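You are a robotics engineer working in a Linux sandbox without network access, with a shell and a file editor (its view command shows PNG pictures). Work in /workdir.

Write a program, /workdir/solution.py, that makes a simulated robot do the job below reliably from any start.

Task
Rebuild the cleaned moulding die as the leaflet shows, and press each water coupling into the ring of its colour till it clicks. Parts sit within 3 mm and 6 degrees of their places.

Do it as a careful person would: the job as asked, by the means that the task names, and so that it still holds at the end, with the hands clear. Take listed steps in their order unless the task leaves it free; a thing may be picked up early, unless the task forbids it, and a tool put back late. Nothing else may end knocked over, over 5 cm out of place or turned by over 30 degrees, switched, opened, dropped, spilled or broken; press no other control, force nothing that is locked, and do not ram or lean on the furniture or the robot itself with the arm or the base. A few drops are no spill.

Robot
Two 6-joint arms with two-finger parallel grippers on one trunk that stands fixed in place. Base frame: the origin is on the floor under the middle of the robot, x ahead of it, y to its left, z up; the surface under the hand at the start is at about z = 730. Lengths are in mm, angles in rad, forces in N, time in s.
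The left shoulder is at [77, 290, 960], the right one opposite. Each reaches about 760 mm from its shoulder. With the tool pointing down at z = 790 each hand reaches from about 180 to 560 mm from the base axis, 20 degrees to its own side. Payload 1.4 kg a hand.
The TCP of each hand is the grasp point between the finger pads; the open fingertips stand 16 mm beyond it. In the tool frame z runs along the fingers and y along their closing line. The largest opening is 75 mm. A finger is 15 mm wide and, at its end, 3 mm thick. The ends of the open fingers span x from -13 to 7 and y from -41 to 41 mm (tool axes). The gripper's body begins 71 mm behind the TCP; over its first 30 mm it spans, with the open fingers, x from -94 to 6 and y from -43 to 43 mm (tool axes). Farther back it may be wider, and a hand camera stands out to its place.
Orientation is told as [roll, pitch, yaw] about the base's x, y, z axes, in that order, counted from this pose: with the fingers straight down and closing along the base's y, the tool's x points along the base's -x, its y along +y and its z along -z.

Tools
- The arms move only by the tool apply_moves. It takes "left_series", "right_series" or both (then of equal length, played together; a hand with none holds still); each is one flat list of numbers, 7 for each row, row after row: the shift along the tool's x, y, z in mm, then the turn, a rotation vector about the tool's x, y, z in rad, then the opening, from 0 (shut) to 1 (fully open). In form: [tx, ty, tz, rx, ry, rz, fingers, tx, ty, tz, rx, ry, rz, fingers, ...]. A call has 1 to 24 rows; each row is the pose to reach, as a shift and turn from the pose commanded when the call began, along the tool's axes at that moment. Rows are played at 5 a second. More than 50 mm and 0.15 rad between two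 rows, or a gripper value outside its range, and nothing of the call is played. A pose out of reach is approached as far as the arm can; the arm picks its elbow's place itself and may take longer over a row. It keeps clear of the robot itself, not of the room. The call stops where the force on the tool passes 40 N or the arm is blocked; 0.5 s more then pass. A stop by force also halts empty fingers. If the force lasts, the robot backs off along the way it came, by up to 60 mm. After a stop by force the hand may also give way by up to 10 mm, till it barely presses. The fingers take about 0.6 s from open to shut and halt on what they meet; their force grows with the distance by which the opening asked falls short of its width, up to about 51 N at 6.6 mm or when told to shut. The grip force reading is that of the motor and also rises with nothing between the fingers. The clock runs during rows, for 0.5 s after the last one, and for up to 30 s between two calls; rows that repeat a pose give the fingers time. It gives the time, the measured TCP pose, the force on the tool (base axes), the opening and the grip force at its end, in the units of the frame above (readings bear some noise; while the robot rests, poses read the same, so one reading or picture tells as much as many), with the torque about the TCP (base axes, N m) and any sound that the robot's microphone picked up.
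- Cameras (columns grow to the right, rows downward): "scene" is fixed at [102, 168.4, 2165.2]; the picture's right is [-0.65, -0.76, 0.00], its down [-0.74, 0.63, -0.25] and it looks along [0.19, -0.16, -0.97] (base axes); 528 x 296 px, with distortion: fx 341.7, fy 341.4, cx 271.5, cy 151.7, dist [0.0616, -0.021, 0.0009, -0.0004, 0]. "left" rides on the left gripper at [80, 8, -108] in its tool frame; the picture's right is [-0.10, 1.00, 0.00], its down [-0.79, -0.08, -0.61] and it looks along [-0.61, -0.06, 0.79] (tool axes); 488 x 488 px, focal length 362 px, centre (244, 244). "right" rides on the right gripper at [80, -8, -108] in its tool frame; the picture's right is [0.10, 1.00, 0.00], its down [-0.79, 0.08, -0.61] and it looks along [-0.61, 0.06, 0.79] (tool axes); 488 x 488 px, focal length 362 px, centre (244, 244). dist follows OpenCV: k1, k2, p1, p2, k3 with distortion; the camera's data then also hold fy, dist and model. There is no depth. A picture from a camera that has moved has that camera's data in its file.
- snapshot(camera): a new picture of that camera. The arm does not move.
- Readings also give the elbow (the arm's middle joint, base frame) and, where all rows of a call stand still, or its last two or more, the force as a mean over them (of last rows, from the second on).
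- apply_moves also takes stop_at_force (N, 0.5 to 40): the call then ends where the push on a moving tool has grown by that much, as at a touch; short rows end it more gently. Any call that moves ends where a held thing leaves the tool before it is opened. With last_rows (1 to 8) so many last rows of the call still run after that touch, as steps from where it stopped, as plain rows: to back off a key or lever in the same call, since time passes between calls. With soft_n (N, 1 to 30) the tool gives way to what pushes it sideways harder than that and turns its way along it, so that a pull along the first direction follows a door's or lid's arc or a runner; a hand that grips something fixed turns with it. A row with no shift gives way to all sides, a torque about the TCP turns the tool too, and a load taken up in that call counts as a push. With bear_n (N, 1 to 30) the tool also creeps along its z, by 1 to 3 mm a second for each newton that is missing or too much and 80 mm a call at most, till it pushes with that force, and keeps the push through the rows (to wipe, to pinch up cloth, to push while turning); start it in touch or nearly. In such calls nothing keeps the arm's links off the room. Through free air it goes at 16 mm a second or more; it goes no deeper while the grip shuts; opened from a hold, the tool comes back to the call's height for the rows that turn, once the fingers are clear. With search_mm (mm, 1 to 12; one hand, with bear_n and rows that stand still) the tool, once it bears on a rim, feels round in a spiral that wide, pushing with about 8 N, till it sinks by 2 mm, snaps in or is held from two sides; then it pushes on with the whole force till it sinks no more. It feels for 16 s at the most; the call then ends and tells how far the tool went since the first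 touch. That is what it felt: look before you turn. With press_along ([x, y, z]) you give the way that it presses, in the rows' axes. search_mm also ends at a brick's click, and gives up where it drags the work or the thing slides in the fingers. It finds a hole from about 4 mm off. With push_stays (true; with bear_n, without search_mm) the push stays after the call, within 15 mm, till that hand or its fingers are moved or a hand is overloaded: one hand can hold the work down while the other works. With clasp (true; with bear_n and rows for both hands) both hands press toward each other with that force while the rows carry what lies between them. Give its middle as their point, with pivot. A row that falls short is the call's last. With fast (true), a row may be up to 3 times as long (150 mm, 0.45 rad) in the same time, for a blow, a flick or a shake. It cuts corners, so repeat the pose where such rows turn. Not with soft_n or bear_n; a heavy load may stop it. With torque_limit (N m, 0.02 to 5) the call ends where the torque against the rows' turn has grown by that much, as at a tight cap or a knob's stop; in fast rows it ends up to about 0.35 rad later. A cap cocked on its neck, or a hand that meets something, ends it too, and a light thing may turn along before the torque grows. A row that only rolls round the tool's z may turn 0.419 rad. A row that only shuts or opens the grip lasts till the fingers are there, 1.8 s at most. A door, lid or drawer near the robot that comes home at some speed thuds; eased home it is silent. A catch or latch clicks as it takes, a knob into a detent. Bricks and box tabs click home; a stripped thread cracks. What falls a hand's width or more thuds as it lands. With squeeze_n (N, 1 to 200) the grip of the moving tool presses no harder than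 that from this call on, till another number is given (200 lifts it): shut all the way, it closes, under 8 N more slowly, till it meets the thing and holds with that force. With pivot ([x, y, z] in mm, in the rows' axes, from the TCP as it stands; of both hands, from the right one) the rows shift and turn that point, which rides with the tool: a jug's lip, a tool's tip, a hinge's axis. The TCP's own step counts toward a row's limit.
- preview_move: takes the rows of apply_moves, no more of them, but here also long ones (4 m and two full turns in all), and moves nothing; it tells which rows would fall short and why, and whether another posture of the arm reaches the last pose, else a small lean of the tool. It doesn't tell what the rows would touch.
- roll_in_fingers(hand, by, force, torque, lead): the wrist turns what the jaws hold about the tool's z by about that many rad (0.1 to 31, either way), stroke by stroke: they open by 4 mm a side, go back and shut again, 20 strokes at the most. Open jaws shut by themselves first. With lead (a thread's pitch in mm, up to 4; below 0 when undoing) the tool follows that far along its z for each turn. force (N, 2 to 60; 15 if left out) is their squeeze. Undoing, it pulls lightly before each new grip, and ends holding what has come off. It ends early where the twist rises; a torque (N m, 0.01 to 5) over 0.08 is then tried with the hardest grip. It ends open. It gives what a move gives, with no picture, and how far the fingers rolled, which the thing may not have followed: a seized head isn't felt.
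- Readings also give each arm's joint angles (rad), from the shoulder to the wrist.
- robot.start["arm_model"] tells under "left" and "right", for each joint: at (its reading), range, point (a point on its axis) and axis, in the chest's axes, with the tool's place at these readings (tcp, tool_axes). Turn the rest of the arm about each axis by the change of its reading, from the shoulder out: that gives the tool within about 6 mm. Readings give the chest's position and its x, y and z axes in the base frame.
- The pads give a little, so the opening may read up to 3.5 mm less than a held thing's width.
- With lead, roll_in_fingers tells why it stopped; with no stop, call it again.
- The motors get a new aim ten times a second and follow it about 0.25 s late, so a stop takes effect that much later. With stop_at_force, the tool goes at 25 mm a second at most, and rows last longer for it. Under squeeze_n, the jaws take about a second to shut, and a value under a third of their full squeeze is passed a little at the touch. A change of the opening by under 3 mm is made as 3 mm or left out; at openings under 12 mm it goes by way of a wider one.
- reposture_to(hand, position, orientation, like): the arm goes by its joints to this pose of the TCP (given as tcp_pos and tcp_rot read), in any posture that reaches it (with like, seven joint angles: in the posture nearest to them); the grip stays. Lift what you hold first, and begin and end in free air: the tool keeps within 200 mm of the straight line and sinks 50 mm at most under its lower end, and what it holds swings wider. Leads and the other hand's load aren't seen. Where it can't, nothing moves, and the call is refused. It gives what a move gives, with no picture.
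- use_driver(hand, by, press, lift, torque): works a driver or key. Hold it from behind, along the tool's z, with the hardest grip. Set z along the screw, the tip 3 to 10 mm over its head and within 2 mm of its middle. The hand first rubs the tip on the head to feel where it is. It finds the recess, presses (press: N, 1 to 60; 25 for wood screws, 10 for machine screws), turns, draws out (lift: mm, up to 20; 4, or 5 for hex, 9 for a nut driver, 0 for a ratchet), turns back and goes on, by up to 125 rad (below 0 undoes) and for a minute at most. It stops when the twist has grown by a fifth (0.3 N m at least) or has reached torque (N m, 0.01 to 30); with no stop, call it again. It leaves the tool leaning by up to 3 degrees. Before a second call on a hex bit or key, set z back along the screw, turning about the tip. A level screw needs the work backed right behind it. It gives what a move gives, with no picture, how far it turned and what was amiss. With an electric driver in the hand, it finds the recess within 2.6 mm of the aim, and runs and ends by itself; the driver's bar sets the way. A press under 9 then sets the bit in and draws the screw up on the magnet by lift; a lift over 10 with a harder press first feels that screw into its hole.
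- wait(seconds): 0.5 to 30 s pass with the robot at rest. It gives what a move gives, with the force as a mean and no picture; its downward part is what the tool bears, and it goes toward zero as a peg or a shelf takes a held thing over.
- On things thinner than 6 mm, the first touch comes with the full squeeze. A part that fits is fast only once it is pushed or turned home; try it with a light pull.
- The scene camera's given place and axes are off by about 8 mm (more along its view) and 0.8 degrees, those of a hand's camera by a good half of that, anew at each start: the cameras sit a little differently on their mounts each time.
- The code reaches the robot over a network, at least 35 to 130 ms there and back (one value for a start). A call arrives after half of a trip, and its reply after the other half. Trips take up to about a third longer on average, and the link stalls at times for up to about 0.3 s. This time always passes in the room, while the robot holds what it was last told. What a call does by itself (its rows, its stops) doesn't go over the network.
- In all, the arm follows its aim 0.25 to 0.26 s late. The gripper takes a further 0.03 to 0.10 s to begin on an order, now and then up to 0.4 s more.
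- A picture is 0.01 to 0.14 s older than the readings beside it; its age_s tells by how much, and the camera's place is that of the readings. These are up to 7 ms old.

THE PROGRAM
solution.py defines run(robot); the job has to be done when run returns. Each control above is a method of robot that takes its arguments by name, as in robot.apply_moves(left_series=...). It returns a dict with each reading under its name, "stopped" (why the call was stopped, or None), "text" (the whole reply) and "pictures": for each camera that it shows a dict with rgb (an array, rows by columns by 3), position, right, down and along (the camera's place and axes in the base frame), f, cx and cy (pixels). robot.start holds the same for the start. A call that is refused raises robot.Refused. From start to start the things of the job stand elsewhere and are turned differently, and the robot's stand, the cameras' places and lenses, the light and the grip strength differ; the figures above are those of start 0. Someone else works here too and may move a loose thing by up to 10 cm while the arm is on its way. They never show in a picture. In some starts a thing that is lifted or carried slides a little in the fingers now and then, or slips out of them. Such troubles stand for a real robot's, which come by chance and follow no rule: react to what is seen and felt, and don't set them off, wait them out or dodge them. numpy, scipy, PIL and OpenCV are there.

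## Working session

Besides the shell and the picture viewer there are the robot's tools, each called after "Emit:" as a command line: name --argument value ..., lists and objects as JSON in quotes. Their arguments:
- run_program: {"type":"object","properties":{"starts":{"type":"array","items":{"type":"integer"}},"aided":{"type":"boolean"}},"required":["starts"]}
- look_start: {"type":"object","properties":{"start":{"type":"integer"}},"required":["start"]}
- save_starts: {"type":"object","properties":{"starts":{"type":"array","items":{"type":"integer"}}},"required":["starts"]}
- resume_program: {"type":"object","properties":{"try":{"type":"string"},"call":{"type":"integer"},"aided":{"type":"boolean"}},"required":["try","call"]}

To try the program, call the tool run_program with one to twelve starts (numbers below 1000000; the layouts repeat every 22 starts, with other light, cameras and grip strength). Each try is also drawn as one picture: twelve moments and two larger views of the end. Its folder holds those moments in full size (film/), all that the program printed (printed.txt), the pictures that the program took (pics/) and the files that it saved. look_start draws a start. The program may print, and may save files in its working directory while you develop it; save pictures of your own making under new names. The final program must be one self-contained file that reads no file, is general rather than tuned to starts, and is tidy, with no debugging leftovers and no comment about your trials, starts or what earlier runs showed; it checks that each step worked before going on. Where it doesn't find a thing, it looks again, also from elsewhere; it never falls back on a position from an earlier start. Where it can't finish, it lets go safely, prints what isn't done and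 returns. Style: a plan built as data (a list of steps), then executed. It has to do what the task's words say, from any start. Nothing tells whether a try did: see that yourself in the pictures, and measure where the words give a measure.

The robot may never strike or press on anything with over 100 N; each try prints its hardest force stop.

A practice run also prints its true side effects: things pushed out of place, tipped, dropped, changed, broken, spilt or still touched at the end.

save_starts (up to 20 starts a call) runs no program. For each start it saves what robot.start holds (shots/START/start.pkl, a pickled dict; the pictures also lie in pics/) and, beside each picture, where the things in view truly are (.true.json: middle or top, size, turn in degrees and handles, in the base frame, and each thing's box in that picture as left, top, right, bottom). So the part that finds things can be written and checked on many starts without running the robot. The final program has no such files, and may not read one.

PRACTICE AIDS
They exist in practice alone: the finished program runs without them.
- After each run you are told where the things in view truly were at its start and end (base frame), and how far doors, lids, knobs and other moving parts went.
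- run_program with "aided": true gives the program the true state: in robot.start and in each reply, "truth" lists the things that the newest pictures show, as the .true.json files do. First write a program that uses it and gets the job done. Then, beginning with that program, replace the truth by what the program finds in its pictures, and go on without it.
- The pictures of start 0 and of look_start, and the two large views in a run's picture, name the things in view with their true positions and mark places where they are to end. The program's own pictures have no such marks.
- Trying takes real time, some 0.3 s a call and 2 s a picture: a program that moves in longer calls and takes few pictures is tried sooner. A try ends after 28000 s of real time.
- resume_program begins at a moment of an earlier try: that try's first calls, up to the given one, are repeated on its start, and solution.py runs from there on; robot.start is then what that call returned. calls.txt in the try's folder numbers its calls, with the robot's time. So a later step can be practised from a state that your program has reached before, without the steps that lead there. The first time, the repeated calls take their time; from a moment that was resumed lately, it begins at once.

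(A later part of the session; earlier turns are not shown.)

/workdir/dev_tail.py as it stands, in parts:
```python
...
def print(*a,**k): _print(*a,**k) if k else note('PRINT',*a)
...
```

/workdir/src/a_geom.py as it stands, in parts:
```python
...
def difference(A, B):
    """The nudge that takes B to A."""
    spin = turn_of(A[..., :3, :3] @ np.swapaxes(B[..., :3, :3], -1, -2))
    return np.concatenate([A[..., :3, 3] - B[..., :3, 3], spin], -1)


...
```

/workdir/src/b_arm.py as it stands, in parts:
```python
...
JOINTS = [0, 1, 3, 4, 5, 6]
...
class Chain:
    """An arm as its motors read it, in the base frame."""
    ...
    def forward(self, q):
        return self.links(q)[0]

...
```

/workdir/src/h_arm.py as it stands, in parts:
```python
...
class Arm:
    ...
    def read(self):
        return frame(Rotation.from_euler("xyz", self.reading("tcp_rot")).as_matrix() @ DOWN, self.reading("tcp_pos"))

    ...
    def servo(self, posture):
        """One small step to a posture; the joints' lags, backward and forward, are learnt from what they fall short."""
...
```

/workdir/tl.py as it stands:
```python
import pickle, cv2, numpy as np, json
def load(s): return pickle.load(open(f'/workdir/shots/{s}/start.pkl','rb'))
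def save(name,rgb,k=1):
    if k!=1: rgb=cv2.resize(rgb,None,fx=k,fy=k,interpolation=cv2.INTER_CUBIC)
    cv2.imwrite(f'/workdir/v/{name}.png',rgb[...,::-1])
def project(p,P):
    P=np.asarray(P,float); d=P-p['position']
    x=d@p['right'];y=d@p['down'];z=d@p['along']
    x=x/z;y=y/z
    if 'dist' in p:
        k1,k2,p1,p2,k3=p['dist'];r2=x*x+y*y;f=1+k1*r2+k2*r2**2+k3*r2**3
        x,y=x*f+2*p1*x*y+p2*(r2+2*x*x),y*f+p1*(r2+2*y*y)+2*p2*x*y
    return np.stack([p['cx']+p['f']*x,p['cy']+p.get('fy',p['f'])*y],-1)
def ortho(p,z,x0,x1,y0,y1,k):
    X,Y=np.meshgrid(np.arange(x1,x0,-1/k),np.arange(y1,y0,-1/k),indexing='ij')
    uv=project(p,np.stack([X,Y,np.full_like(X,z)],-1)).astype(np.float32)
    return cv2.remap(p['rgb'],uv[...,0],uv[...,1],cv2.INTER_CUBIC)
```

Emit:
run_program --starts '[0,1,2,3]'

```text
start 0: the program crashed; ended at 287 s after 329 calls; force stops 0; side effects: none; picture: runs/019_start0/film.png
truly, at the start (base frame, mm): copper insert middle [328.0, 180.0, 753.0], turned -90.0 degrees; short core pin middle [446.0, 126.0, 754.0], turned 155.0 degrees; tall core pin middle [486.0, 362.0, 761.0], turned 138.0 degrees; steel insert middle [387.0, 381.0, 753.0], turned 103.0 degrees; tall core pin middle [523.0, 176.0, 761.0], turned -25.0 degrees; brass insert middle [541.0, 267.0, 753.0], turned 38.0 degrees; tall core pin middle [522.0, 208.0, 761.0], turned 151.0 degrees; thick guide pillar middle [507.0, -189.0, 774.0], turned -173.0 degrees; guide pillar middle [546.0, -145.0, 774.0], turned -105.0 degrees; guide pillar middle [576.0, -227.0, 766.0], turned -102.0 degrees; guide pillar middle [550.0, -429.0, 774.0], turned 8.0 degrees; lock block middle [323.0, -320.0, 753.0], turned -90.0 degrees; lock block middle [323.0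, -380.0, 753.0], turned -90.0 degrees; sprue bush middle [323.0, -245.0, 754.0], turned -90.0 degrees; blue water coupling middle [576.0, -279.0, 739.0], turned -47.0 degrees; red water coupling middle [532.0, -275.0, 747.0], turned 126.0 degrees
truly, at the end (base frame, mm): copper insert middle [328.0, 180.0, 753.0], turned -90.0 degrees; short core pin middle [446.0, 126.0, 754.0], turned 155.0 degrees; tall core pin middle [486.0, 362.0, 761.0], turned 138.0 degrees; steel insert middle [387.0, 381.0, 753.0], turned 103.0 degrees; tall core pin middle [523.0, 176.0, 761.0], turned -25.0 degrees; brass insert middle [541.0, 267.0, 753.0], turned 38.0 degrees; tall core pin middle [522.0, 208.0, 761.0], turned 151.0 degrees; thick guide pillar middle [507.0, -189.0, 774.0], turned -173.0 degrees; guide pillar middle [546.0, -145.0, 774.0], turned -105.0 degrees; guide pillar middle [576.0, -227.0, 766.0], turned -102.0 degrees; guide pillar middle [550.0, -429.0, 774.0], turned 8.0 degrees; sprue bush middle [323.0, -245.0, 754.0], turned -90.0 degrees; blue water coupling middle [576.0, -279.0, 739.0], turned -47.0 degrees; red water coupling middle [532.0, -275.0, 747.0], turned 126.0 degrees; red water coupling middle [453.0, -435.0, 746.0], turned -35.0 degrees; blue water coupling middle [463.0, -251.0, 746.0], turned -7.0 degrees
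Traceback (most recent call last):
  File "solution.py", line 2083, in run
    go(shifted(T,70*EZ));a.slide(shifted(T,30*EZ),15);a.poise(shifted(T,30*EZ),T,P)
    ~~^^^^^^^^^^^^^^^^^^
  File "solution.py", line 2078, in go
    def go(T): a.play([*a.way(a.posture,a.cal.joints(T),30),a.cal.joints(T)]);a.lags=np.array([-FRICTION,FRICTION])
               ~~~~~~^^^^^^^^^^^^^^^^^^^^^^^^^^^^^^^^^^^^^^^^^^^^^^^^^^^^^^^^
  File "solution.py", line 1221, in play
    self.send(postures + trends[1:] * FRICTION + self.force * self.chain.give(postures, self.point))
    ~~~~~~~~~^^^^^^^^^^^^^^^^^^^^^^^^^^^^^^^^^^^^^^^^^^^^^^^^^^^^^^^^^^^^^^^^^^^^^^^^^^^^^^^^^^^^^^^
  File "solution.py", line 1211, in send
    raise Stopped(f"the {self.side} arm: {self.reply['stopped'] or 'fell short'}")
<run_path>.Stopped: the right arm: fell short

start 1: the program crashed; ended at 95 s after 114 calls; force stops 0; side effects: none; picture: runs/019_start1/film.png
truly, at the start (base frame, mm): copper insert middle [539.0, 229.0, 753.0], turned 35.0 degrees; tall core pin middle [411.0, 361.0, 761.0], turned -29.0 degrees; steel insert middle [475.0, 376.0, 753.0], turned -156.0 degrees; short core pin middle [341.0, 388.0, 754.0], turned 11.0 degrees; tall core pin middle [452.0, 180.0, 761.0], turned -5.0 degrees; brass insert middle [328.0, 260.0, 753.0], turned -90.0 degrees; tall core pin middle [256.0, 398.0, 753.0], turned -88.0 degrees; thick guide pillar middle [488.0, -340.0, 775.0], turned -90.0 degrees; guide pillar middle [533.0, -55.0, 774.0], turned -96.0 degrees; guide pillar middle [567.0, -182.0, 766.0], turned -12.0 degrees; guide pillar middle [448.0, -383.0, 774.0], turned -118.0 degrees; lock block middle [536.0, -338.0, 753.0], turned 8.0 degrees; lock block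 middle [458.0, -441.0, 753.0], turned -53.0 degrees; sprue bush middle [567.0, -287.0, 745.0], turned 115.0 degrees; blue water coupling middle [551.0, -108.0, 746.0], turned -60.0 degrees; red water coupling middle [462.0, -198.0, 747.0], turned -75.0 degrees
truly, at the end (base frame, mm): copper insert middle [539.0, 229.0, 753.0], turned 35.0 degrees; tall core pin middle [411.0, 361.0, 761.0], turned -29.0 degrees; steel insert middle [475.0, 376.0, 753.0], turned -156.0 degrees; short core pin middle [341.0, 388.0, 754.0], turned 11.0 degrees; tall core pin middle [452.0, 180.0, 761.0], turned -5.0 degrees; brass insert middle [328.0, 260.0, 753.0], turned -90.0 degrees; tall core pin middle [256.0, 398.0, 753.0], turned -88.0 degrees; thick guide pillar middle [488.0, -340.0, 775.0], turned -90.0 degrees; guide pillar middle [533.0, -55.0, 774.0], turned -96.0 degrees; guide pillar middle [567.0, -182.0, 766.0], turned -12.0 degrees; guide pillar middle [448.0, -383.0, 774.0], turned -118.0 degrees; lock block middle [536.0, -338.0, 753.0], turned 8.0 degrees; lock block middle [458.0, -441.0, 753.0], turned -53.0 degrees; sprue bush middle [567.0, -287.0, 745.0], turned 115.0 degrees; blue water coupling middle [551.0, -108.0, 746.0], turned -60.0 degrees; red water coupling middle [462.0, -198.0, 747.0], turned -75.0 degrees
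Traceback (most recent call last):
  File "solution.py", line 2083, in run
    go(shifted(T,70*EZ));a.slide(shifted(T,30*EZ),15);a.poise(shifted(T,30*EZ),T,P)
    ~~^^^^^^^^^^^^^^^^^^
  File "solution.py", line 2078, in go
    def go(T): a.play([*a.way(a.posture,a.cal.joints(T),30),a.cal.joints(T)]);a.lags=np.array([-FRICTION,FRICTION])
               ~~~~~~^^^^^^^^^^^^^^^^^^^^^^^^^^^^^^^^^^^^^^^^^^^^^^^^^^^^^^^^
  File "solution.py", line 1221, in play
    self.send(postures + trends[1:] * FRICTION + self.force * self.chain.give(postures, self.point))
    ~~~~~~~~~^^^^^^^^^^^^^^^^^^^^^^^^^^^^^^^^^^^^^^^^^^^^^^^^^^^^^^^^^^^^^^^^^^^^^^^^^^^^^^^^^^^^^^^
  File "solution.py", line 1211, in send
    raise Stopped(f"the {self.side} arm: {self.reply['stopped'] or 'fell short'}")
<run_path>.Stopped: the left arm: fell short

start 2: the program crashed; ended at 308 s after 329 calls; force stops 0; side effects: none; picture: runs/019_start2/film.png
truly, at the start (base frame, mm): copper insert middle [278.0, 230.0, 753.0], turned -90.0 degrees; short core pin middle [307.0, 423.0, 754.0], turned -50.0 degrees; steel insert middle [482.0, 415.0, 753.0], turned 45.0 degrees; short core pin middle [235.0, 408.0, 754.0], turned -12.0 degrees; tall core pin middle [397.0, 433.0, 761.0], turned -12.0 degrees; brass insert middle [493.0, 227.0, 753.0], turned -164.0 degrees; short core pin middle [391.0, 201.0, 754.0], turned 152.0 degrees; tall core pin middle [362.0, 468.0, 736.0], turned 0.0 degrees; thick guide pillar middle [407.0, -248.0, 774.0], turned 53.0 degrees; guide pillar middle [503.0, -285.0, 774.0], turned -70.0 degrees; guide pillar middle [475.0, -157.0, 774.0], turned 0.0 degrees; guide pillar middle [473.0, -384.0, 774.0], turned 162.0 degrees; lock block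 middle [273.0, -270.0, 753.0], turned -90.0 degrees; lock block middle [507.0, -346.0, 753.0], turned -90.0 degrees; sprue bush middle [273.0, -195.0, 754.0], turned -90.0 degrees; blue water coupling middle [494.0, -243.0, 747.0], turned -6.0 degrees
truly, at the end (base frame, mm): copper insert middle [278.0, 230.0, 753.0], turned -90.0 degrees; short core pin middle [307.0, 423.0, 754.0], turned -50.0 degrees; tall core pin middle [499.0, 309.0, 761.0], turned -154.0 degrees; steel insert middle [482.0, 415.0, 753.0], turned 45.0 degrees; short core pin middle [235.0, 408.0, 754.0], turned -12.0 degrees; tall core pin middle [397.0, 433.0, 761.0], turned -12.0 degrees; brass insert middle [493.0, 227.0, 753.0], turned -164.0 degrees; short core pin middle [391.0, 201.0, 754.0], turned 152.0 degrees; tall core pin middle [362.0, 468.0, 736.0], turned 0.0 degrees; thick guide pillar middle [407.0, -248.0, 774.0], turned 53.0 degrees; guide pillar middle [503.0, -285.0, 774.0], turned -70.0 degrees; guide pillar middle [475.0, -157.0, 774.0], turned 0.0 degrees; guide pillar middle [473.0, -384.0, 774.0], turned 162.0 degrees; lock block middle [507.0, -346.0, 753.0], turned -90.0 degrees; sprue bush middle [273.0, -195.0, 754.0], turned -90.0 degrees; blue water coupling middle [494.0, -243.0, 747.0], turned -6.0 degrees
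Traceback (most recent call last):
  File "solution.py", line 2083, in run
    go(shifted(T,70*EZ));a.slide(shifted(T,30*EZ),15);a.poise(shifted(T,30*EZ),T,P)
    ~~^^^^^^^^^^^^^^^^^^
  File "solution.py", line 2078, in go
    def go(T): a.play([*a.way(a.posture,a.cal.joints(T),30),a.cal.joints(T)]);a.lags=np.array([-FRICTION,FRICTION])
               ~~~~~~^^^^^^^^^^^^^^^^^^^^^^^^^^^^^^^^^^^^^^^^^^^^^^^^^^^^^^^^
  File "solution.py", line 1221, in play
    self.send(postures + trends[1:] * FRICTION + self.force * self.chain.give(postures, self.point))
    ~~~~~~~~~^^^^^^^^^^^^^^^^^^^^^^^^^^^^^^^^^^^^^^^^^^^^^^^^^^^^^^^^^^^^^^^^^^^^^^^^^^^^^^^^^^^^^^^
  File "solution.py", line 1211, in send
    raise Stopped(f"the {self.side} arm: {self.reply['stopped'] or 'fell short'}")
<run_path>.Stopped: the right arm: fell short

start 3: the program ran to its end; ended at 367 s after 426 calls; force stops 0; side effects: none; picture: runs/019_start3/film.png
truly, at the start (base frame, mm): copper insert middle [328.0, 130.0, 753.0], turned -90.0 degrees; short core pin middle [448.0, 289.0, 754.0], turned -55.0 degrees; tall core pin middle [424.0, 123.0, 761.0], turned 131.0 degrees; steel insert middle [328.0, 290.0, 753.0], turned -90.0 degrees; short core pin middle [395.0, 348.0, 746.0], turned 157.0 degrees; tall core pin middle [585.0, 215.0, 736.0], turned -96.0 degrees; brass insert middle [448.0, 336.0, 753.0], turned 8.0 degrees; short core pin middle [482.0, 105.0, 754.0], turned 148.0 degrees; tall core pin middle [565.0, 294.0, 753.0], turned -137.0 degrees; thick guide pillar middle [537.0, -225.0, 774.0], turned 109.0 degrees; guide pillar middle [449.0, -347.0, 774.0], turned -62.0 degrees; guide pillar middle [605.0, -87.0, 740.0], turned -88.0 degrees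; guide pillar middle [531.0, -443.0, 774.0], turned -128.0 degrees; lock block middle [441.0, -408.0, 753.0], turned 10.0 degrees; lock block middle [457.0, -509.0, 750.0], turned -148.0 degrees; sprue bush middle [465.0, -301.0, 756.0], turned 13.0 degrees
truly, at the end (base frame, mm): copper insert middle [328.0, 130.0, 753.0], turned -90.0 degrees; short core pin middle [448.0, 289.0, 754.0], turned -55.0 degrees; tall core pin middle [424.0, 123.0, 761.0], turned 131.0 degrees; steel insert middle [328.0, 290.0, 753.0], turned -90.0 degrees; short core pin middle [395.0, 348.0, 746.0], turned 157.0 degrees; tall core pin middle [585.0, 215.0, 736.0], turned -96.0 degrees; brass insert middle [448.0, 336.0, 753.0], turned 8.0 degrees; short core pin middle [482.0, 105.0, 754.0], turned 148.0 degrees; tall core pin middle [565.0, 294.0, 753.0], turned -137.0 degrees; thick guide pillar middle [537.0, -225.0, 774.0], turned 109.0 degrees; guide pillar middle [449.0, -347.0, 774.0], turned -62.0 degrees; guide pillar middle [605.0, -87.0, 740.0], turned -88.0 degrees; guide pillar middle [531.0, -443.0, 774.0], turned -128.0 degrees; lock block middle [441.0, -408.0, 753.0], turned 10.0 degrees; lock block middle [457.0, -509.0, 750.0], turned -148.0 degrees; sprue bush middle [465.0, -301.0, 756.0], turned 13.0 degrees
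376 251.2631962299347
```

```bash
cd /workdir; cat > an13.py <<'E'
import pickle,glob,sys,numpy as np,itertools
np.set_printoptions(precision=1,suppress=True,linewidth=200,formatter=dict(float=lambda x:f'{x:5.1f}'))
R=[]
for f in glob.glob(f'runs/{sys.argv[1]}_start*/servo.pkl'): R+=pickle.load(open(f,'rb'))
if len(sys.argv)>2:
  for r in R[int(sys.argv[2]):int(sys.argv[3])]:
    j=[1,2,3,4];print(r['side'][0],*r['tag'],'want',1e3*(r['goal']-r['q0'])[j],'got',1e3*(r['q']-r['q0']),'lag',1e3*(r['cmd']-r['q'])[j],'tip',r['tip'])
for big in (0,1):
 for t in ('hover','down','re','sink','deep','up'):
  G=[list(g) for k,g in itertools.groupby(R,lambda r:(r['side'],r['tag'])) if k[1][1]==t and (k[1][0]==4)==big]
  if not G: continue
  E=np.array([np.hypot(*(r['tip']-r['aim'])[:2]) for g in G for r in g]);Z=np.array([(r['tip']-r['aim'])[2] for g in G for r in g]);F=np.array([np.hypot(*(g[-1]['tip']-(g[0]['aim'] if t in('sink','deep') else g[-1]['aim']))[:2]) for g in G])
  print(big,t,'n',len(G),'calls',np.percentile([len(g) for g in G],[50,90,100]),'lat',np.percentile(E,[50,90,99,100]),'z',np.percentile(Z,[0,10,50,90,100]),'end',np.percentile(F,[50,90,100]))
E
python3 an13.py 019 0 60
```

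```text
l 0 hover want [ -8.2   0.0  -6.6  -1.6] got [  0.2  -9.0   3.3  -8.4  -1.4  -1.1] lag [ -9.7  -3.3  -5.2  -3.2] tip [ -0.6   0.0  29.5]
l 0 down want [  8.0   0.0  -5.4   0.0] got [  2.1   1.7   6.6 -14.6   0.8   0.9] lag [ 16.8  -6.6   3.2  -0.8] tip [  1.0  -0.8  27.1]
l 0 down want [  8.0   0.0   0.2   3.4] got [ -1.9   9.2  -3.1   4.5   0.7  -0.6] lag [ 13.0   3.1  -1.0   5.8] tip [ -0.2   0.2  24.5]
l 0 down want [  8.1   0.0  -4.4  -0.9] got [  1.1   7.2   1.6  -2.4  -0.7   0.2] lag [ 14.4  -1.6  -2.4  -3.3] tip [ -1.0  -0.3  21.5]
l 0 down want [  7.7   0.0  -7.1   1.9] got [ -0.3   4.3  -0.3  -8.3  -0.0  -0.4] lag [ 17.4   0.3  -0.4   6.6] tip [  0.8  -0.3  19.8]
l 0 down want [  8.1   0.0  -0.7   1.4] got [  0.3  12.7   4.3  -1.4   7.1   0.5] lag [ 11.5  -4.3  -0.1   0.1] tip [ -1.8   1.2  14.0]
l 0 down want [ -0.1   0.0  -6.8  -5.1] got [  1.0   0.2  -0.4  -8.2  -5.6   0.9] lag [  1.4   0.4   1.0  -2.7] tip [  0.5  -0.6  14.0]
l 0 down want [ -0.1   0.0   1.9   2.6] got [ -1.8   1.2  -0.8   5.2   1.4   0.2] lag [  0.3   0.8   3.7   3.6] tip [ -0.7   0.5  13.8]
l 0 down want [ -0.6   0.0  -2.5  -2.2] got [  1.4   1.2  -2.8   4.5  -0.0  -0.6] lag [ -0.1   2.8  -6.6  -5.1] tip [ -1.2   0.0  14.1]
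l 0 down want [ -0.1   0.0  -4.4   0.4] got [ -2.2  -1.6  -2.5  -1.5  -0.0  -1.3] lag [  3.2   2.5  -6.7  -0.1] tip [  0.4   0.8  15.2]
l 0 down want [  3.5   0.0  -0.5  -4.1] got [ -0.0   5.3  -0.8   2.6  -2.8   0.1] lag [ 11.6   0.8  -3.4  -5.5] tip [ -0.8   0.3  13.6]
l 0 down want [ -1.2   0.0  -2.3  -1.3] got [  1.9   0.9   0.5  -5.7  -2.8   0.9] lag [-12.1  -0.5  -2.2  -3.4] tip [  0.4  -1.1  13.1]
l 0 down want [ -2.8   0.0   2.9   5.3] got [ -1.1  -5.0   3.8  -1.6   5.7  -0.2] lag [ -9.0  -3.8   9.5   2.8] tip [  0.3   0.5  13.9]
l 0 down want [ -0.1   0.0   0.9  -2.5] got [ -1.1   1.7  -2.6  12.3  -4.3  -0.9] lag [ -0.6   2.6  -3.7  -2.3] tip [ -2.4   0.3  14.3]
l 0 down want [  0.2   0.0  -9.0  -0.5] got [  0.1  -1.2   0.8  -5.9   0.7   0.0] lag [  2.6  -0.8  -6.5  -1.3] tip [ -0.9   0.3  14.4]
l 0 down want [  0.9   0.0  -3.8  -1.1] got [ -0.9   0.9   1.0 -11.9  -1.4   1.0] lag [ 12.2  -1.0   2.8  -2.7] tip [  1.9   0.1  13.6]
l 0 down want [ -0.6   0.0   7.2  -1.2] got [  0.3   1.2  -3.0  11.7   0.0   0.5] lag [ -0.6   3.0  -3.6  -4.0] tip [ -0.4   0.1  14.1]
l 0 down want [  0.1   0.0  -1.6  -0.5] got [  0.4   0.3  -0.4   0.2  -0.0  -1.6] lag [  1.0   0.4  -2.2  -0.8] tip [ -0.4   0.0  14.1]
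l 0 down want [  0.1   0.0  -1.6  -0.0] got [  0.0   0.0   0.0   0.0   0.0   0.0] lag [  1.3   0.0  -3.1  -0.3] tip [ -0.4   0.0  14.1]
l 0 sink want [  4.0   0.0  -1.9  -0.0] got [  1.7  -0.9   4.1  -6.0   0.0   1.6] lag [ 17.1  -4.1   1.6  -0.4] tip [ -0.1  -0.7  13.4]
l 0 sink want [  4.0   0.0  -1.9  -0.0] got [  0.2   8.9  -3.1   2.7  -0.0  -1.7] lag [ 10.3   3.1  -4.6  -0.3] tip [ -1.0  -0.7  10.9]
l 0 sink want [  4.0   0.0  -1.9  -0.0] got [  0.3   1.2   1.3  -1.8   0.7   0.3] lag [ 15.0  -1.3  -2.9  -1.0] tip [ -1.1  -0.6  10.1]
l 0 sink want [  2.8   0.0  -1.4  -0.0] got [ -0.8   2.8   0.1  -2.9  -0.0  -0.8] lag [ 14.0  -0.1  -1.4  -0.3] tip [ -0.7  -0.3   9.0]
l 0 re want [ -7.8   0.0  -0.1   0.6] got [ -0.2   3.0  -5.2   6.4   2.9   1.8] lag [-20.8   5.2  -8.4   0.7] tip [ -1.0   0.3   9.1]
l 0 re want [ -7.5   0.0  -1.3  -2.3] got [ -1.0  -6.1   1.2  -3.6  -1.4  -1.1] lag [-17.8  -1.2   0.4  -4.4] tip [  0.4   0.3  11.0]
l 0 re want [ -7.8   0.0  -0.0  -1.3] got [  0.4  -4.3  -1.4   1.4   0.0   0.4] lag [-20.8   1.4  -2.6  -5.4] tip [  1.1   0.1  12.9]
l 0 re want [ -3.0   0.0  -0.2  -0.4] got [ -1.8  -4.6   1.7   0.0   0.0   0.1] lag [-17.9  -1.7  -1.4  -2.0] tip [  1.2   0.8  14.2]
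l 0 re want [  0.7   0.0  -1.8  -3.8] got [  1.6   0.7   1.9  -5.4  -2.8  -0.4] lag [ 14.0  -1.9   3.1  -5.9] tip [  1.8  -0.4  13.5]
l 0 re want [ -1.5   0.0   1.7   1.9] got [  1.0  -0.4  -2.1   4.6   3.6   1.0] lag [-19.5   2.1  -4.7  -0.0] tip [  1.3  -0.1  14.1]
l 0 sink want [  4.0   0.0  -1.9   0.0] got [ -0.1   5.7   0.7  -1.5   0.7  -0.1] lag [ 12.2  -0.7   1.2  -3.1] tip [  0.7   0.2  11.8]
l 0 sink want [  4.0   0.0  -1.9   0.0] got [ -0.1   3.2   0.9  -2.0  -0.7   0.9] lag [ 13.7  -0.9   1.4  -1.7] tip [  0.5   0.0  10.4]
l 0 sink want [  3.6   0.0  -1.8   0.0] got [  2.1  10.1  -1.1   3.0   0.7   0.2] lag [  6.9   1.1  -3.4  -3.1] tip [ -1.4  -0.5   7.0]
l 0 sink want [ -5.4   0.0   2.7   0.0] got [ -2.1  -9.2   3.1  -5.2  -1.4  -0.2] lag [-15.3  -3.1   4.4  -1.0] tip [  0.3  -0.1   9.6]
l 0 deep want [  7.9   0.0  -3.9  -0.0] got [  0.2   4.3  -2.9   0.0   1.4   0.2] lag [ 13.1   2.9  -5.4  -3.8] tip [  0.8   0.1   8.6]
l 0 deep want [  7.9   0.0  -4.0   0.0] got [  0.1   8.9  -0.9  -2.3  -0.0  -0.9] lag [ 10.7   0.9  -5.5  -2.4] tip [  0.5   0.1   5.5]
l 0 deep want [  7.9   0.0  -4.0   0.0] got [ -0.3   3.2   0.2  -8.3  -0.7  -0.3] lag [ 15.8  -0.2  -0.6  -1.7] tip [  2.2  -0.1   4.1]
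l 0 deep want [  7.9   0.0  -4.1   0.0] got [  1.1   6.5   2.5  -6.8   0.7   0.1] lag [ 15.3  -2.5   0.5  -3.1] tip [  2.3  -0.3   1.0]
l 0 deep want [  2.5   0.0  -1.3   0.0] got [ -0.1  12.0  -4.5   4.5  -0.7  -1.0] lag [  5.3   4.5  -6.5  -1.7] tip [  0.8  -0.3  -2.3]
l 0 deep want [ -6.1   0.0   3.3   0.0] got [  0.0  -5.8   2.1   2.3  -1.4   0.0] lag [-17.1  -2.1   2.2  -1.0] tip [  0.3  -0.6  -0.5]
l 0 up want [  0.0   0.0   0.0   0.0] got [ -0.9   0.4   1.9  -4.4   0.7   1.1] lag [ -4.4  -1.9   3.3  -3.1] tip [  0.9  -0.2  -1.2]
l 0 up want [-15.5   0.0  10.2  -1.8] got [  1.7 -15.7  -2.0  12.8   0.7   0.7] lag [-16.8   2.0  -0.7  -8.0] tip [  0.2  -0.6   5.3]
l 0 up want [-15.9   0.0   8.2   1.4] got [  1.3 -17.9   2.6   5.4   4.3   1.1] lag [-14.9  -2.6   3.0  -2.3] tip [  0.3  -0.3  11.3]
l 0 up want [-15.9   0.0   8.2   0.3] got [ -0.7  -8.2  -3.9  12.0  -2.8  -0.7] lag [-23.4   3.9  -1.9  -0.9] tip [ -0.6  -0.5  15.5]
l 0 up want [-16.2   0.0   5.1   2.0] got [  0.8 -21.1   1.4   1.4   4.3   1.4] lag [-15.4  -1.4   3.3  -3.4] tip [  1.2  -0.1  22.8]
l 0 up want [-15.7   0.0  11.3   0.0] got [ -0.2 -11.7   0.3  12.8  -1.4  -0.1] lag [-21.4  -0.3   0.3  -3.3] tip [ -1.0  -0.2  27.3]
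l 0 up want [ -7.4   0.0  -0.4   1.2] got [ -2.0  -4.4  -5.1   3.8   0.0  -0.1] lag [-22.8   5.1  -5.8  -1.4] tip [  0.3   0.5  30.1]
l 1 hover want [ -7.8   0.0  -9.7  11.9] got [ -0.4  -6.3   0.4  -9.7  11.5   3.4] lag [-11.9  -0.4  -7.1   3.4] tip [ -0.2   0.1  29.3]
l 1 hover want [ -1.7   0.0  -0.2   0.3] got [  0.2  -3.9   0.1   1.2  -0.4   0.6] lag [ -9.2  -0.1  -1.5   0.8] tip [ -0.3  -0.0  30.6]
l 1 down want [  9.0   0.0  -4.4   1.1] got [  1.1   7.1   1.4 -12.0   2.0  -0.6] lag [ 12.4  -1.4   0.6   2.3] tip [  1.1  -1.5  28.3]
l 1 down want [  8.0   0.0   3.2   1.0] got [ -0.6  12.1  -2.6   9.9   0.9  -0.9] lag [  7.5   2.6   0.3   2.7] tip [ -0.7   1.2  24.2]
l 1 down want [  9.5   0.0  -9.3  -1.3] got [  1.0   8.4  -0.7  -1.5  -3.5   1.1] lag [ 10.3   0.7 -10.2  -0.7] tip [ -1.8   0.7  21.4]
l 1 down want [  9.7   0.0 -10.5   4.3] got [ -0.3  12.8   0.8  -4.8   4.9   0.3] lag [  6.8  -0.8 -12.9   2.1] tip [ -1.3   1.8  16.9]
l 1 down want [  9.3   0.0 -12.5  -1.0] got [  1.4  12.5  -1.0 -10.6  -0.4   0.5] lag [  4.8   1.0 -12.5  -2.2] tip [ -0.7   0.1  13.0]
l 1 down want [ -2.5   0.0  -0.8   2.1] got [ -0.3  -1.9   0.5  -5.1  -1.0  -1.4] lag [-10.6  -0.5  -7.5   5.5] tip [  0.2  -1.0  13.8]
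l 1 down want [ -0.9   0.0   3.6   2.3] got [ -0.9  -1.4   1.6  -1.1   0.5  -0.0] lag [ -9.9  -1.6   7.6   6.0] tip [  0.5  -0.6  13.9]
l 1 down want [ -0.6   0.0   2.9   0.1] got [ -0.8   0.6   0.3   3.5  -0.5  -0.0] lag [ -3.2  -0.3   5.2   2.2] tip [ -0.1   0.4  13.5]
l 1 down want [ -1.4   0.0  -0.8  -1.0] got [  0.5  -1.1   1.9  -3.5  -0.6  -0.0] lag [-10.4  -1.9  -6.5  -2.4] tip [ -0.1  -0.0  13.5]
l 1 sink want [  4.4   0.0  -2.1   0.0] got [ -0.4   4.8  -2.1  -6.2   1.9   1.9] lag [  5.7   2.1  -3.5  -0.4] tip [  1.5  -1.2  12.6]
l 1 sink want [  4.4   0.0  -2.1   0.0] got [ -0.2   0.8   0.6  -1.4  -0.1  -0.2] lag [  9.4  -0.6  -5.8   1.6] tip [  1.6  -1.2  12.2]
l 1 sink want [  4.4   0.0  -2.1   0.0] got [ -0.8   6.4   0.4  -4.6  -0.4  -0.3] lag [  6.0  -0.4  -3.0   1.9] tip [  2.0  -1.2  10.0]
0 hover n 8 calls [  2.0   4.9   7.0] lat [  0.6   1.5   1.7   1.7] z [ -1.7  -1.2  -0.6   0.2   0.7] end [  0.6   0.7   0.8]
0 down n 8 calls [  9.0  15.9  18.0] lat [  0.8   1.9   2.7   2.9] z [ -2.8  -1.0  -0.0   0.8   2.2] end [  0.2   0.4   0.4]
0 re n 8 calls [  5.0  11.0  11.0] lat [  0.8   1.8   2.8   2.8] z [ -2.8  -2.0  -0.2   0.6   1.1] end [  0.2   0.9   2.3]
0 sink n 16 calls [  4.0   5.0   8.0] lat [  0.6   1.4   2.2   2.5] z [ -2.5  -1.0   0.1   1.0   1.5] end [  0.8   2.7   3.2]
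0 deep n 8 calls [  3.5   4.6   6.0] lat [  1.1   1.7   2.7   3.0] z [ -2.3  -1.6  -0.1   1.6   2.3] end [  2.3   2.9   3.3]
0 up n 8 calls [  7.0   8.6  10.0] lat [  0.7   1.5   2.1   2.1] z [ -2.2  -1.4  -0.1   1.2   2.5] end [  0.6   1.1   1.5]
1 hover n 2 calls [  3.0   4.6   5.0] lat [  0.5   1.6   2.0   2.0] z [ -2.7  -1.5   0.3   0.7   0.8] end [  0.2   0.3   0.4]
1 down n 2 calls [  7.0   8.6   9.0] lat [  0.8   1.8   2.3   2.3] z [ -2.5  -1.5  -0.3   0.5   1.2] end [  0.2   0.2   0.2]
1 re n 2 calls [  8.0  10.4  11.0] lat [  0.8   1.6   2.1   2.2] z [ -0.9  -0.7   0.0   0.5   0.6] end [  0.7   1.1   1.2]
1 sink n 4 calls [  3.5   4.7   5.0] lat [  0.6   1.2   1.3   1.3] z [ -1.2  -1.0  -0.1   0.9   1.2] end [  1.3   2.3   2.7]
1 deep n 2 calls [  4.5   5.7   6.0] lat [  0.8   1.3   1.7   1.7] z [ -1.4  -1.0  -0.1   0.6   1.1] end [  2.2   2.8   3.0]
1 up n 2 calls [  6.5   6.9   7.0] lat [  0.9   1.2   1.3   1.3] z [ -1.2  -1.0  -0.3   1.3   1.5] end [  0.8   1.0   1.0]
```

```bash
cd /workdir; cat > an11.py <<'E'
import pickle,numpy as np
np.set_printoptions(precision=1,suppress=True,linewidth=170,formatter=dict(float=lambda x:f'{x:5.1f}'))
S,L=pickle.load(open('runs/013_start1/log.pkl','rb'))
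J=[0,1,3,4,5,6];p=None
for i,r in enumerate(L[:34]):
    if p is not None: print(f"{r['tag']:8s}",'dcmd',1e3*(r['qc']-p['qc']),'dja',1e3*(r['ja']-p['ja'])[J],'q-ja',1e3*(r['q']-r['ja'][J]))
    p=r
for s in ('left','right'):
  D=np.array([r['q']-r['ja'][J] for r in L if r['side']==s])*1e3;print(D.mean(0),D.std(0))
E
python3 an11.py
```

```text
wait     dcmd [  0.0   0.0   0.0   0.0   0.0   0.0] dja [  0.0   0.0   0.0   0.0   0.0   0.0] q-ja [ -0.8   0.6  -1.9   0.8  -0.3  -0.8]
tremble  dcmd [  0.0   0.0   0.0   0.0   0.0   0.0] dja [  3.0   7.0  -5.0   0.0   4.0   2.0] q-ja [ -0.5   1.5  -1.5   1.7  -0.4  -0.5]
down3    dcmd [ -0.3  19.3  66.1 -85.5   0.1   0.1] dja [ -2.0   8.0  54.0 -76.0   0.0  -2.0] q-ja [  0.5   1.9  -2.3   0.1   0.1   0.5]
rest     dcmd [  0.0   0.0   0.0   0.0   0.0   0.0] dja [  0.0   0.0   0.0   0.0   0.0   0.0] q-ja [  0.6   1.6  -1.8  -0.1   0.1   0.6]
rest     dcmd [  0.0   0.0   0.0   0.0   0.0   0.0] dja [  0.0   0.0   0.0   0.0   0.0   0.0] q-ja [  0.6   1.6  -1.5  -0.5   0.1   0.6]
up3      dcmd [ -0.3 -19.5 -65.9  85.3   0.1   0.1] dja [ -1.0   0.0 -58.0  76.0   0.0  -2.0] q-ja [ -0.4   2.4  -3.4   2.6  -1.6   0.6]
rest     dcmd [  0.0   0.0   0.0   0.0   0.0   0.0] dja [  1.0   0.0   0.0   0.0   0.0   0.0] q-ja [ -0.5   2.5  -3.5   2.6  -1.6   1.5]
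tremble  dcmd [  0.0   0.0   0.0   0.0   0.0   0.0] dja [  0.0 -12.0   2.0  -1.0  -2.0  -1.0] q-ja [  1.3   0.7  -0.7  -0.4  -0.1  -0.7]
step     dcmd [ -0.3   1.2   6.1  -7.4   0.1   0.1] dja [  2.0   2.0   0.0   0.0   0.0   0.0] q-ja [ -0.1  -0.4  -1.3  -0.7  -0.1  -0.1]
step     dcmd [ -0.3   1.3   6.0  -7.4   0.1   0.1] dja [ -2.0  -2.0   0.0  -7.0   0.0   0.0] q-ja [  1.3   0.8  -0.6   1.3   0.0  -0.7]
step     dcmd [ -0.3   1.3   5.9  -7.3   0.1   0.1] dja [  0.0   2.0   5.0  -6.0   0.0   0.0] q-ja [ -0.2  -0.4  -0.8   1.8  -0.0  -1.2]
step     dcmd [ -0.3   1.4   5.8  -7.3   0.1   0.1] dja [  0.0   0.0   7.0  -8.0   0.0   0.0] q-ja [  0.6   0.3  -1.4   1.7   0.0  -0.4]
step     dcmd [ -0.3   1.4   5.7  -7.3   0.1   0.1] dja [  0.0   2.0   2.0  -7.0   0.0   0.0] q-ja [  0.0   2.1  -3.8   3.3   0.1  -1.0]
step     dcmd [ -0.3   1.5   5.7  -7.3   0.1   0.1] dja [  0.0   0.0  10.0  -7.0   0.0   0.0] q-ja [  0.6   1.7  -2.8   1.6   0.0  -0.4]
step     dcmd [ -0.3   1.5   5.6  -7.2   0.1   0.1] dja [  0.0   1.0   4.0  -6.0   0.0   0.0] q-ja [  0.0   2.4  -4.5   3.8   0.0  -1.0]
step     dcmd [ -0.3   1.6   5.5  -7.2   0.1   0.1] dja [  0.0   2.0   3.0  -7.0   0.0   0.0] q-ja [  1.3   1.6  -3.1   3.0   0.1   0.2]
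step     dcmd [ -0.3   1.6   5.4  -7.2   0.1   0.1] dja [ -1.0   2.0   9.0  -8.0   0.0   0.0] q-ja [ -0.4   1.3  -3.8   1.1   0.1  -0.4]
step     dcmd [ -0.3   1.7   5.4  -7.2   0.1   0.1] dja [  0.0   3.0   2.0  -9.0   0.0   0.0] q-ja [  0.7   2.9  -3.5   3.2   0.1  -1.3]
step     dcmd [ -0.3   1.7   5.3  -7.1   0.1   0.1] dja [  1.0   4.0   7.0  -7.0   0.0   0.0] q-ja [ -0.1   1.1  -4.8   2.2   0.1  -1.1]
step     dcmd [ -0.3   1.8   5.2  -7.1   0.1   0.1] dja [ -1.0   3.0   0.0  -2.0   0.0   0.0] q-ja [  0.4   1.1  -2.9   2.4   0.0   0.4]
stepup   dcmd [ -0.3  -2.0  -5.0   6.9   0.1   0.1] dja [  0.0   0.0   0.0   0.0   0.0   0.0] q-ja [  0.5   0.7  -2.7   2.6   0.0   0.5]
stepup   dcmd [ -0.3  -2.0  -5.0   6.9   0.1   0.1] dja [  0.0   0.0   0.0   0.0   0.0   0.0] q-ja [  0.9   0.3  -2.4   2.7  -0.0  -1.1]
stepup   dcmd [ -0.3  -1.9  -5.1   6.9   0.1   0.1] dja [  0.0  -1.0   0.0   7.0   0.0   0.0] q-ja [  0.4   0.2  -0.6   0.0  -0.1  -1.6]
stepup   dcmd [ -0.3  -1.9  -5.2   6.9   0.1   0.1] dja [  0.0   0.0   0.0   7.0   0.0   0.0] q-ja [ -0.3   0.8  -2.4   1.2  -0.4  -0.3]
stepup   dcmd [ -0.3  -1.8  -5.3   7.0   0.1   0.1] dja [  0.0   0.0  -4.0   4.0   0.0   1.0] q-ja [  0.5  -0.8   0.6  -0.2  -0.4   1.5]
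stepup   dcmd [ -0.3  -1.8  -5.3   7.0   0.1   0.1] dja [ -2.0   0.0  -3.0   7.0   0.0   0.0] q-ja [  0.0   1.3  -4.3   2.6  -0.5   0.0]
stepup   dcmd [ -0.3  -1.7  -5.4   7.0   0.1   0.1] dja [  0.0   0.0  -5.0   7.0   0.0   0.0] q-ja [  0.4   0.4  -1.8  -0.0  -0.5   0.4]
stepup   dcmd [ -0.3  -1.6  -5.5   7.0   0.1   0.1] dja [  0.0   0.0  -2.0   3.0   0.0   0.0] q-ja [ -0.1   0.6  -1.7   2.7  -0.7   0.9]
stepup   dcmd [ -0.3  -1.6  -5.6   7.1   0.1   0.1] dja [  0.0  -2.0  -2.0   4.0   0.0   0.0] q-ja [  0.7   1.2  -1.6   1.9  -0.7   1.7]
stepup   dcmd [ -0.3  -1.5  -5.7   7.1   0.1   0.1] dja [  0.0  -5.0   0.0   7.0   0.0   0.0] q-ja [ -0.1   1.5  -2.8   1.0  -0.7   0.9]
stepup   dcmd [ -0.3  -1.5  -5.7   7.1   0.1   0.1] dja [  0.0   0.0 -10.0   8.0   0.0   0.0] q-ja [ -0.6   0.8  -2.3   1.1  -0.6   0.4]
stepup   dcmd [ -0.3  -1.4  -5.8   7.1   0.1   0.1] dja [  0.0   0.0 -11.0  13.0   0.0   0.0] q-ja [ -1.0   0.2  -1.6   1.0  -0.6   0.0]
down1    dcmd [ -0.3  19.3  66.2 -85.6   0.1   0.1] dja [  0.0   0.0  49.0 -74.0   0.0   0.0] q-ja [  0.6   1.6  -2.7   2.8   0.1   1.6]
[  0.2   0.7  -1.9   1.1   0.0   0.2] [  0.7   0.9   1.2   1.3   0.9   0.8]
[ -0.0  -0.3  -0.2   0.6  -0.0  -0.2] [  0.7   0.8   1.1   1.3   1.0   0.7]
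```

```bash
cd /workdir; cat > an14.py <<'E'
exec(open('dv.py').read())
S,L=pickle.load(open('runs/013_start1/log.pkl','rb'))
np.set_printoptions(precision=2)
for s in ('left','right'):
  A=np.array([r['ja'] for r in L if r['side']==s])*1e3;o=[]
  for j in JOINTS:
    v=np.unique(A[:,j]);D=np.arange(1.05,3,.0002);m=np.abs(np.exp(2j*np.pi*v[None]/D[:,None]).mean(1));o.append((round(D[m.argmax()],4),round(m.max(),2),len(v)))
  print(s,o)
  c=Chain(S,s);Q=[r for r in L if r['side']==s]
  E=np.array([difference(r['read'],c.forward(r['ja'][JOINTS])) for r in Q])*[1,1,1,1e3,1e3,1e3]
  for a in range(0,len(Q),70): print(' read-FK(ja)',E[a+2:a+65].mean(0),E[a+2:a+65].std(0))
for r in L[9:33]: print(r['tag'],r['ja'],r['read'][:3,3],[l for l in r['text'].split('\n') if 'left_tcp_rot' in l or 'left_elbow' in l])
E
python3 an14.py | sed "s/np.float64//g; s/left_//g" | cut -c1-200
```

```text
left [((2.3432), (0.53), 43), ((1.7376), (0.61), 48), ((1.7454), (0.58), 68), ((2.3376), (0.58), 68), ((2.3344), (0.52), 18), ((2.3382), (0.56), 25)]
 read-FK(ja) [ 0.06 -0.33  0.17 -0.12  0.37 -0.41] [0.26 0.21 0.25 0.74 1.04 1.04]
 read-FK(ja) [ 0.12 -0.37  0.19 -0.21  0.2  -0.35] [0.25 0.23 0.29 0.7  0.93 1.19]
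 read-FK(ja) [ 0.4  -0.33 -0.   -0.91  0.79 -1.37] [0. 0. 0. 0. 0. 0.]
right [((2.3424), (0.55), 46), ((1.7532), (0.57), 41), ((2.3346), (0.6), 71), ((2.3416), (0.54), 73), ((2.3678), (0.6), 16), ((1.7434), (0.6), 32)]
 read-FK(ja) [ 0.11 -0.26  0.16 -0.32 -0.23 -0.34] [0.22 0.22 0.24 0.87 1.01 0.83]
 read-FK(ja) [-0.03 -0.2   0.15 -0.13  0.12  0.17] [0.23 0.31 0.36 0.79 0.96 1.03]
 read-FK(ja) [-0.1  -0.26 -0.35 -0.39  0.95 -0.25] [0. 0. 0. 0. 0. 0.]
step [0.63 0.59 0.   1.38 1.18 1.57 0.03] [360.1  79.7 900.1] ['tcp_rot: [0.0, -0.002, -0.6]', 'elbow: [195.0, 202.0, 1180.0]']
step [0.63 0.59 0.   1.38 1.17 1.57 0.03] [361.1  79.3 900. ] ['tcp_rot: [0.0, -0.007, -0.6]', 'elbow: [195.0, 202.0, 1180.0]']
step [0.63 0.59 0.   1.38 1.16 1.57 0.03] [361.4  79.8 898.5] ['tcp_rot: [0.0, -0.007, -0.599]', 'elbow: [195.0, 202.0, 1180.0]']
step [0.63 0.59 0.   1.39 1.15 1.57 0.03] [361.3  79.5 896.6] ['tcp_rot: [0.0, -0.008, -0.599]', 'elbow: [194.9, 202.0, 1179.1]']
step [0.63 0.59 0.   1.39 1.15 1.57 0.03] [362.4  79.  895.1] ['tcp_rot: [0.0, -0.01, -0.599]', 'elbow: [194.9, 202.0, 1179.1]']
step [0.63 0.59 0.   1.4  1.14 1.57 0.03] [361.4  79.4 892.6] ['tcp_rot: [0.0, -0.008, -0.599]', 'elbow: [194.9, 202.0, 1179.1]']
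step [0.63 0.59 0.   1.41 1.13 1.57 0.03] [361.7  79.5 891.4] ['tcp_rot: [0.0, -0.008, -0.599]', 'elbow: [196.1, 201.9, 1179.0]']
step [0.63 0.59 0.   1.41 1.13 1.57 0.03] [361.8  78.8 889.7] ['tcp_rot: [0.0, -0.01, -0.599]', 'elbow: [195.9, 200.9, 1179.1]']
step [0.63 0.6  0.   1.42 1.12 1.57 0.03] [362.3  79.7 887. ] ['tcp_rot: [0.0, -0.01, -0.597]', 'elbow: [196.1, 201.0, 1178.1]']
step [0.63 0.6  0.   1.42 1.11 1.57 0.03] [362.6  79.  884.6] ['tcp_rot: [0.0, -0.01, -0.599]', 'elbow: [197.1, 201.2, 1177.9]']
step [0.63 0.6  0.   1.43 1.1  1.57 0.03] [362.6  78.9 882.3] ['tcp_rot: [0.0, -0.01, -0.599]', 'elbow: [197.1, 199.9, 1176.8]']
step [0.63 0.61 0.   1.43 1.1  1.57 0.03] [362.4  79.2 880.8] ['tcp_rot: [0.0, -0.007, -0.597]', 'elbow: [197.9, 200.1, 1177.1]']
stepup [0.63 0.61 0.   1.43 1.1  1.57 0.03] [362.3  79.2 880.9] ['tcp_rot: [0.0, -0.007, -0.597]', 'elbow: [197.9, 200.1, 1177.1]']
stepup [0.63 0.61 0.   1.43 1.1  1.57 0.03] [362.2  79.2 881. ] ['tcp_rot: [0.0, -0.007, -0.599]', 'elbow: [197.9, 200.1, 1177.1]']
stepup [0.63 0.61 0.   1.43 1.11 1.57 0.03] [361.1  80.2 881.2] ['tcp_rot: [0.0, -0.002, -0.599]', 'elbow: [197.9, 200.1, 1177.1]']
stepup [0.63 0.61 0.   1.43 1.11 1.57 0.03] [360.   81.2 881.7] ['tcp_rot: [0.0, 0.005, -0.597]', 'elbow: [197.9, 200.1, 1177.1]']
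stepup [0.63 0.61 0.   1.42 1.12 1.57 0.03] [359.6  81.  882.6] ['tcp_rot: [0.0, 0.005, -0.595]', 'elbow: [197.9, 200.1, 1177.1]']
stepup [0.62 0.61 0.   1.42 1.13 1.57 0.03] [360.   81.9 883.9] ['tcp_rot: [0.0, 0.009, -0.594]', 'elbow: [197.9, 200.1, 1177.1]']
stepup [0.62 0.61 0.   1.41 1.13 1.57 0.03] [359.7  81.9 884.9] ['tcp_rot: [0.0, 0.01, -0.594]', 'elbow: [197.9, 200.1, 1177.1]']
stepup [0.62 0.61 0.   1.41 1.14 1.57 0.03] [359.1  82.5 885.5] ['tcp_rot: [0.0, 0.014, -0.593]', 'elbow: [197.9, 200.1, 1177.1]']
stepup [0.62 0.6  0.   1.41 1.14 1.57 0.03] [358.8  82.3 886.5] ['tcp_rot: [0.0, 0.014, -0.593]', 'elbow: [197.9, 200.1, 1177.1]']
stepup [0.62 0.6  0.   1.41 1.15 1.57 0.03] [358.4  83.  888.7] ['tcp_rot: [0.0, 0.014, -0.593]', 'elbow: [197.1, 201.0, 1178.1]']
stepup [0.62 0.6  0.   1.4  1.16 1.57 0.03] [359.2  82.7 891.2] ['tcp_rot: [0.0, 0.012, -0.593]', 'elbow: [197.1, 201.0, 1178.1]']
stepup [0.62 0.6  0.   1.39 1.17 1.57 0.03] [359.2  82.9 894.1] ['tcp_rot: [0.0, 0.014, -0.593]', 'elbow: [197.1, 201.0, 1178.1]']
```

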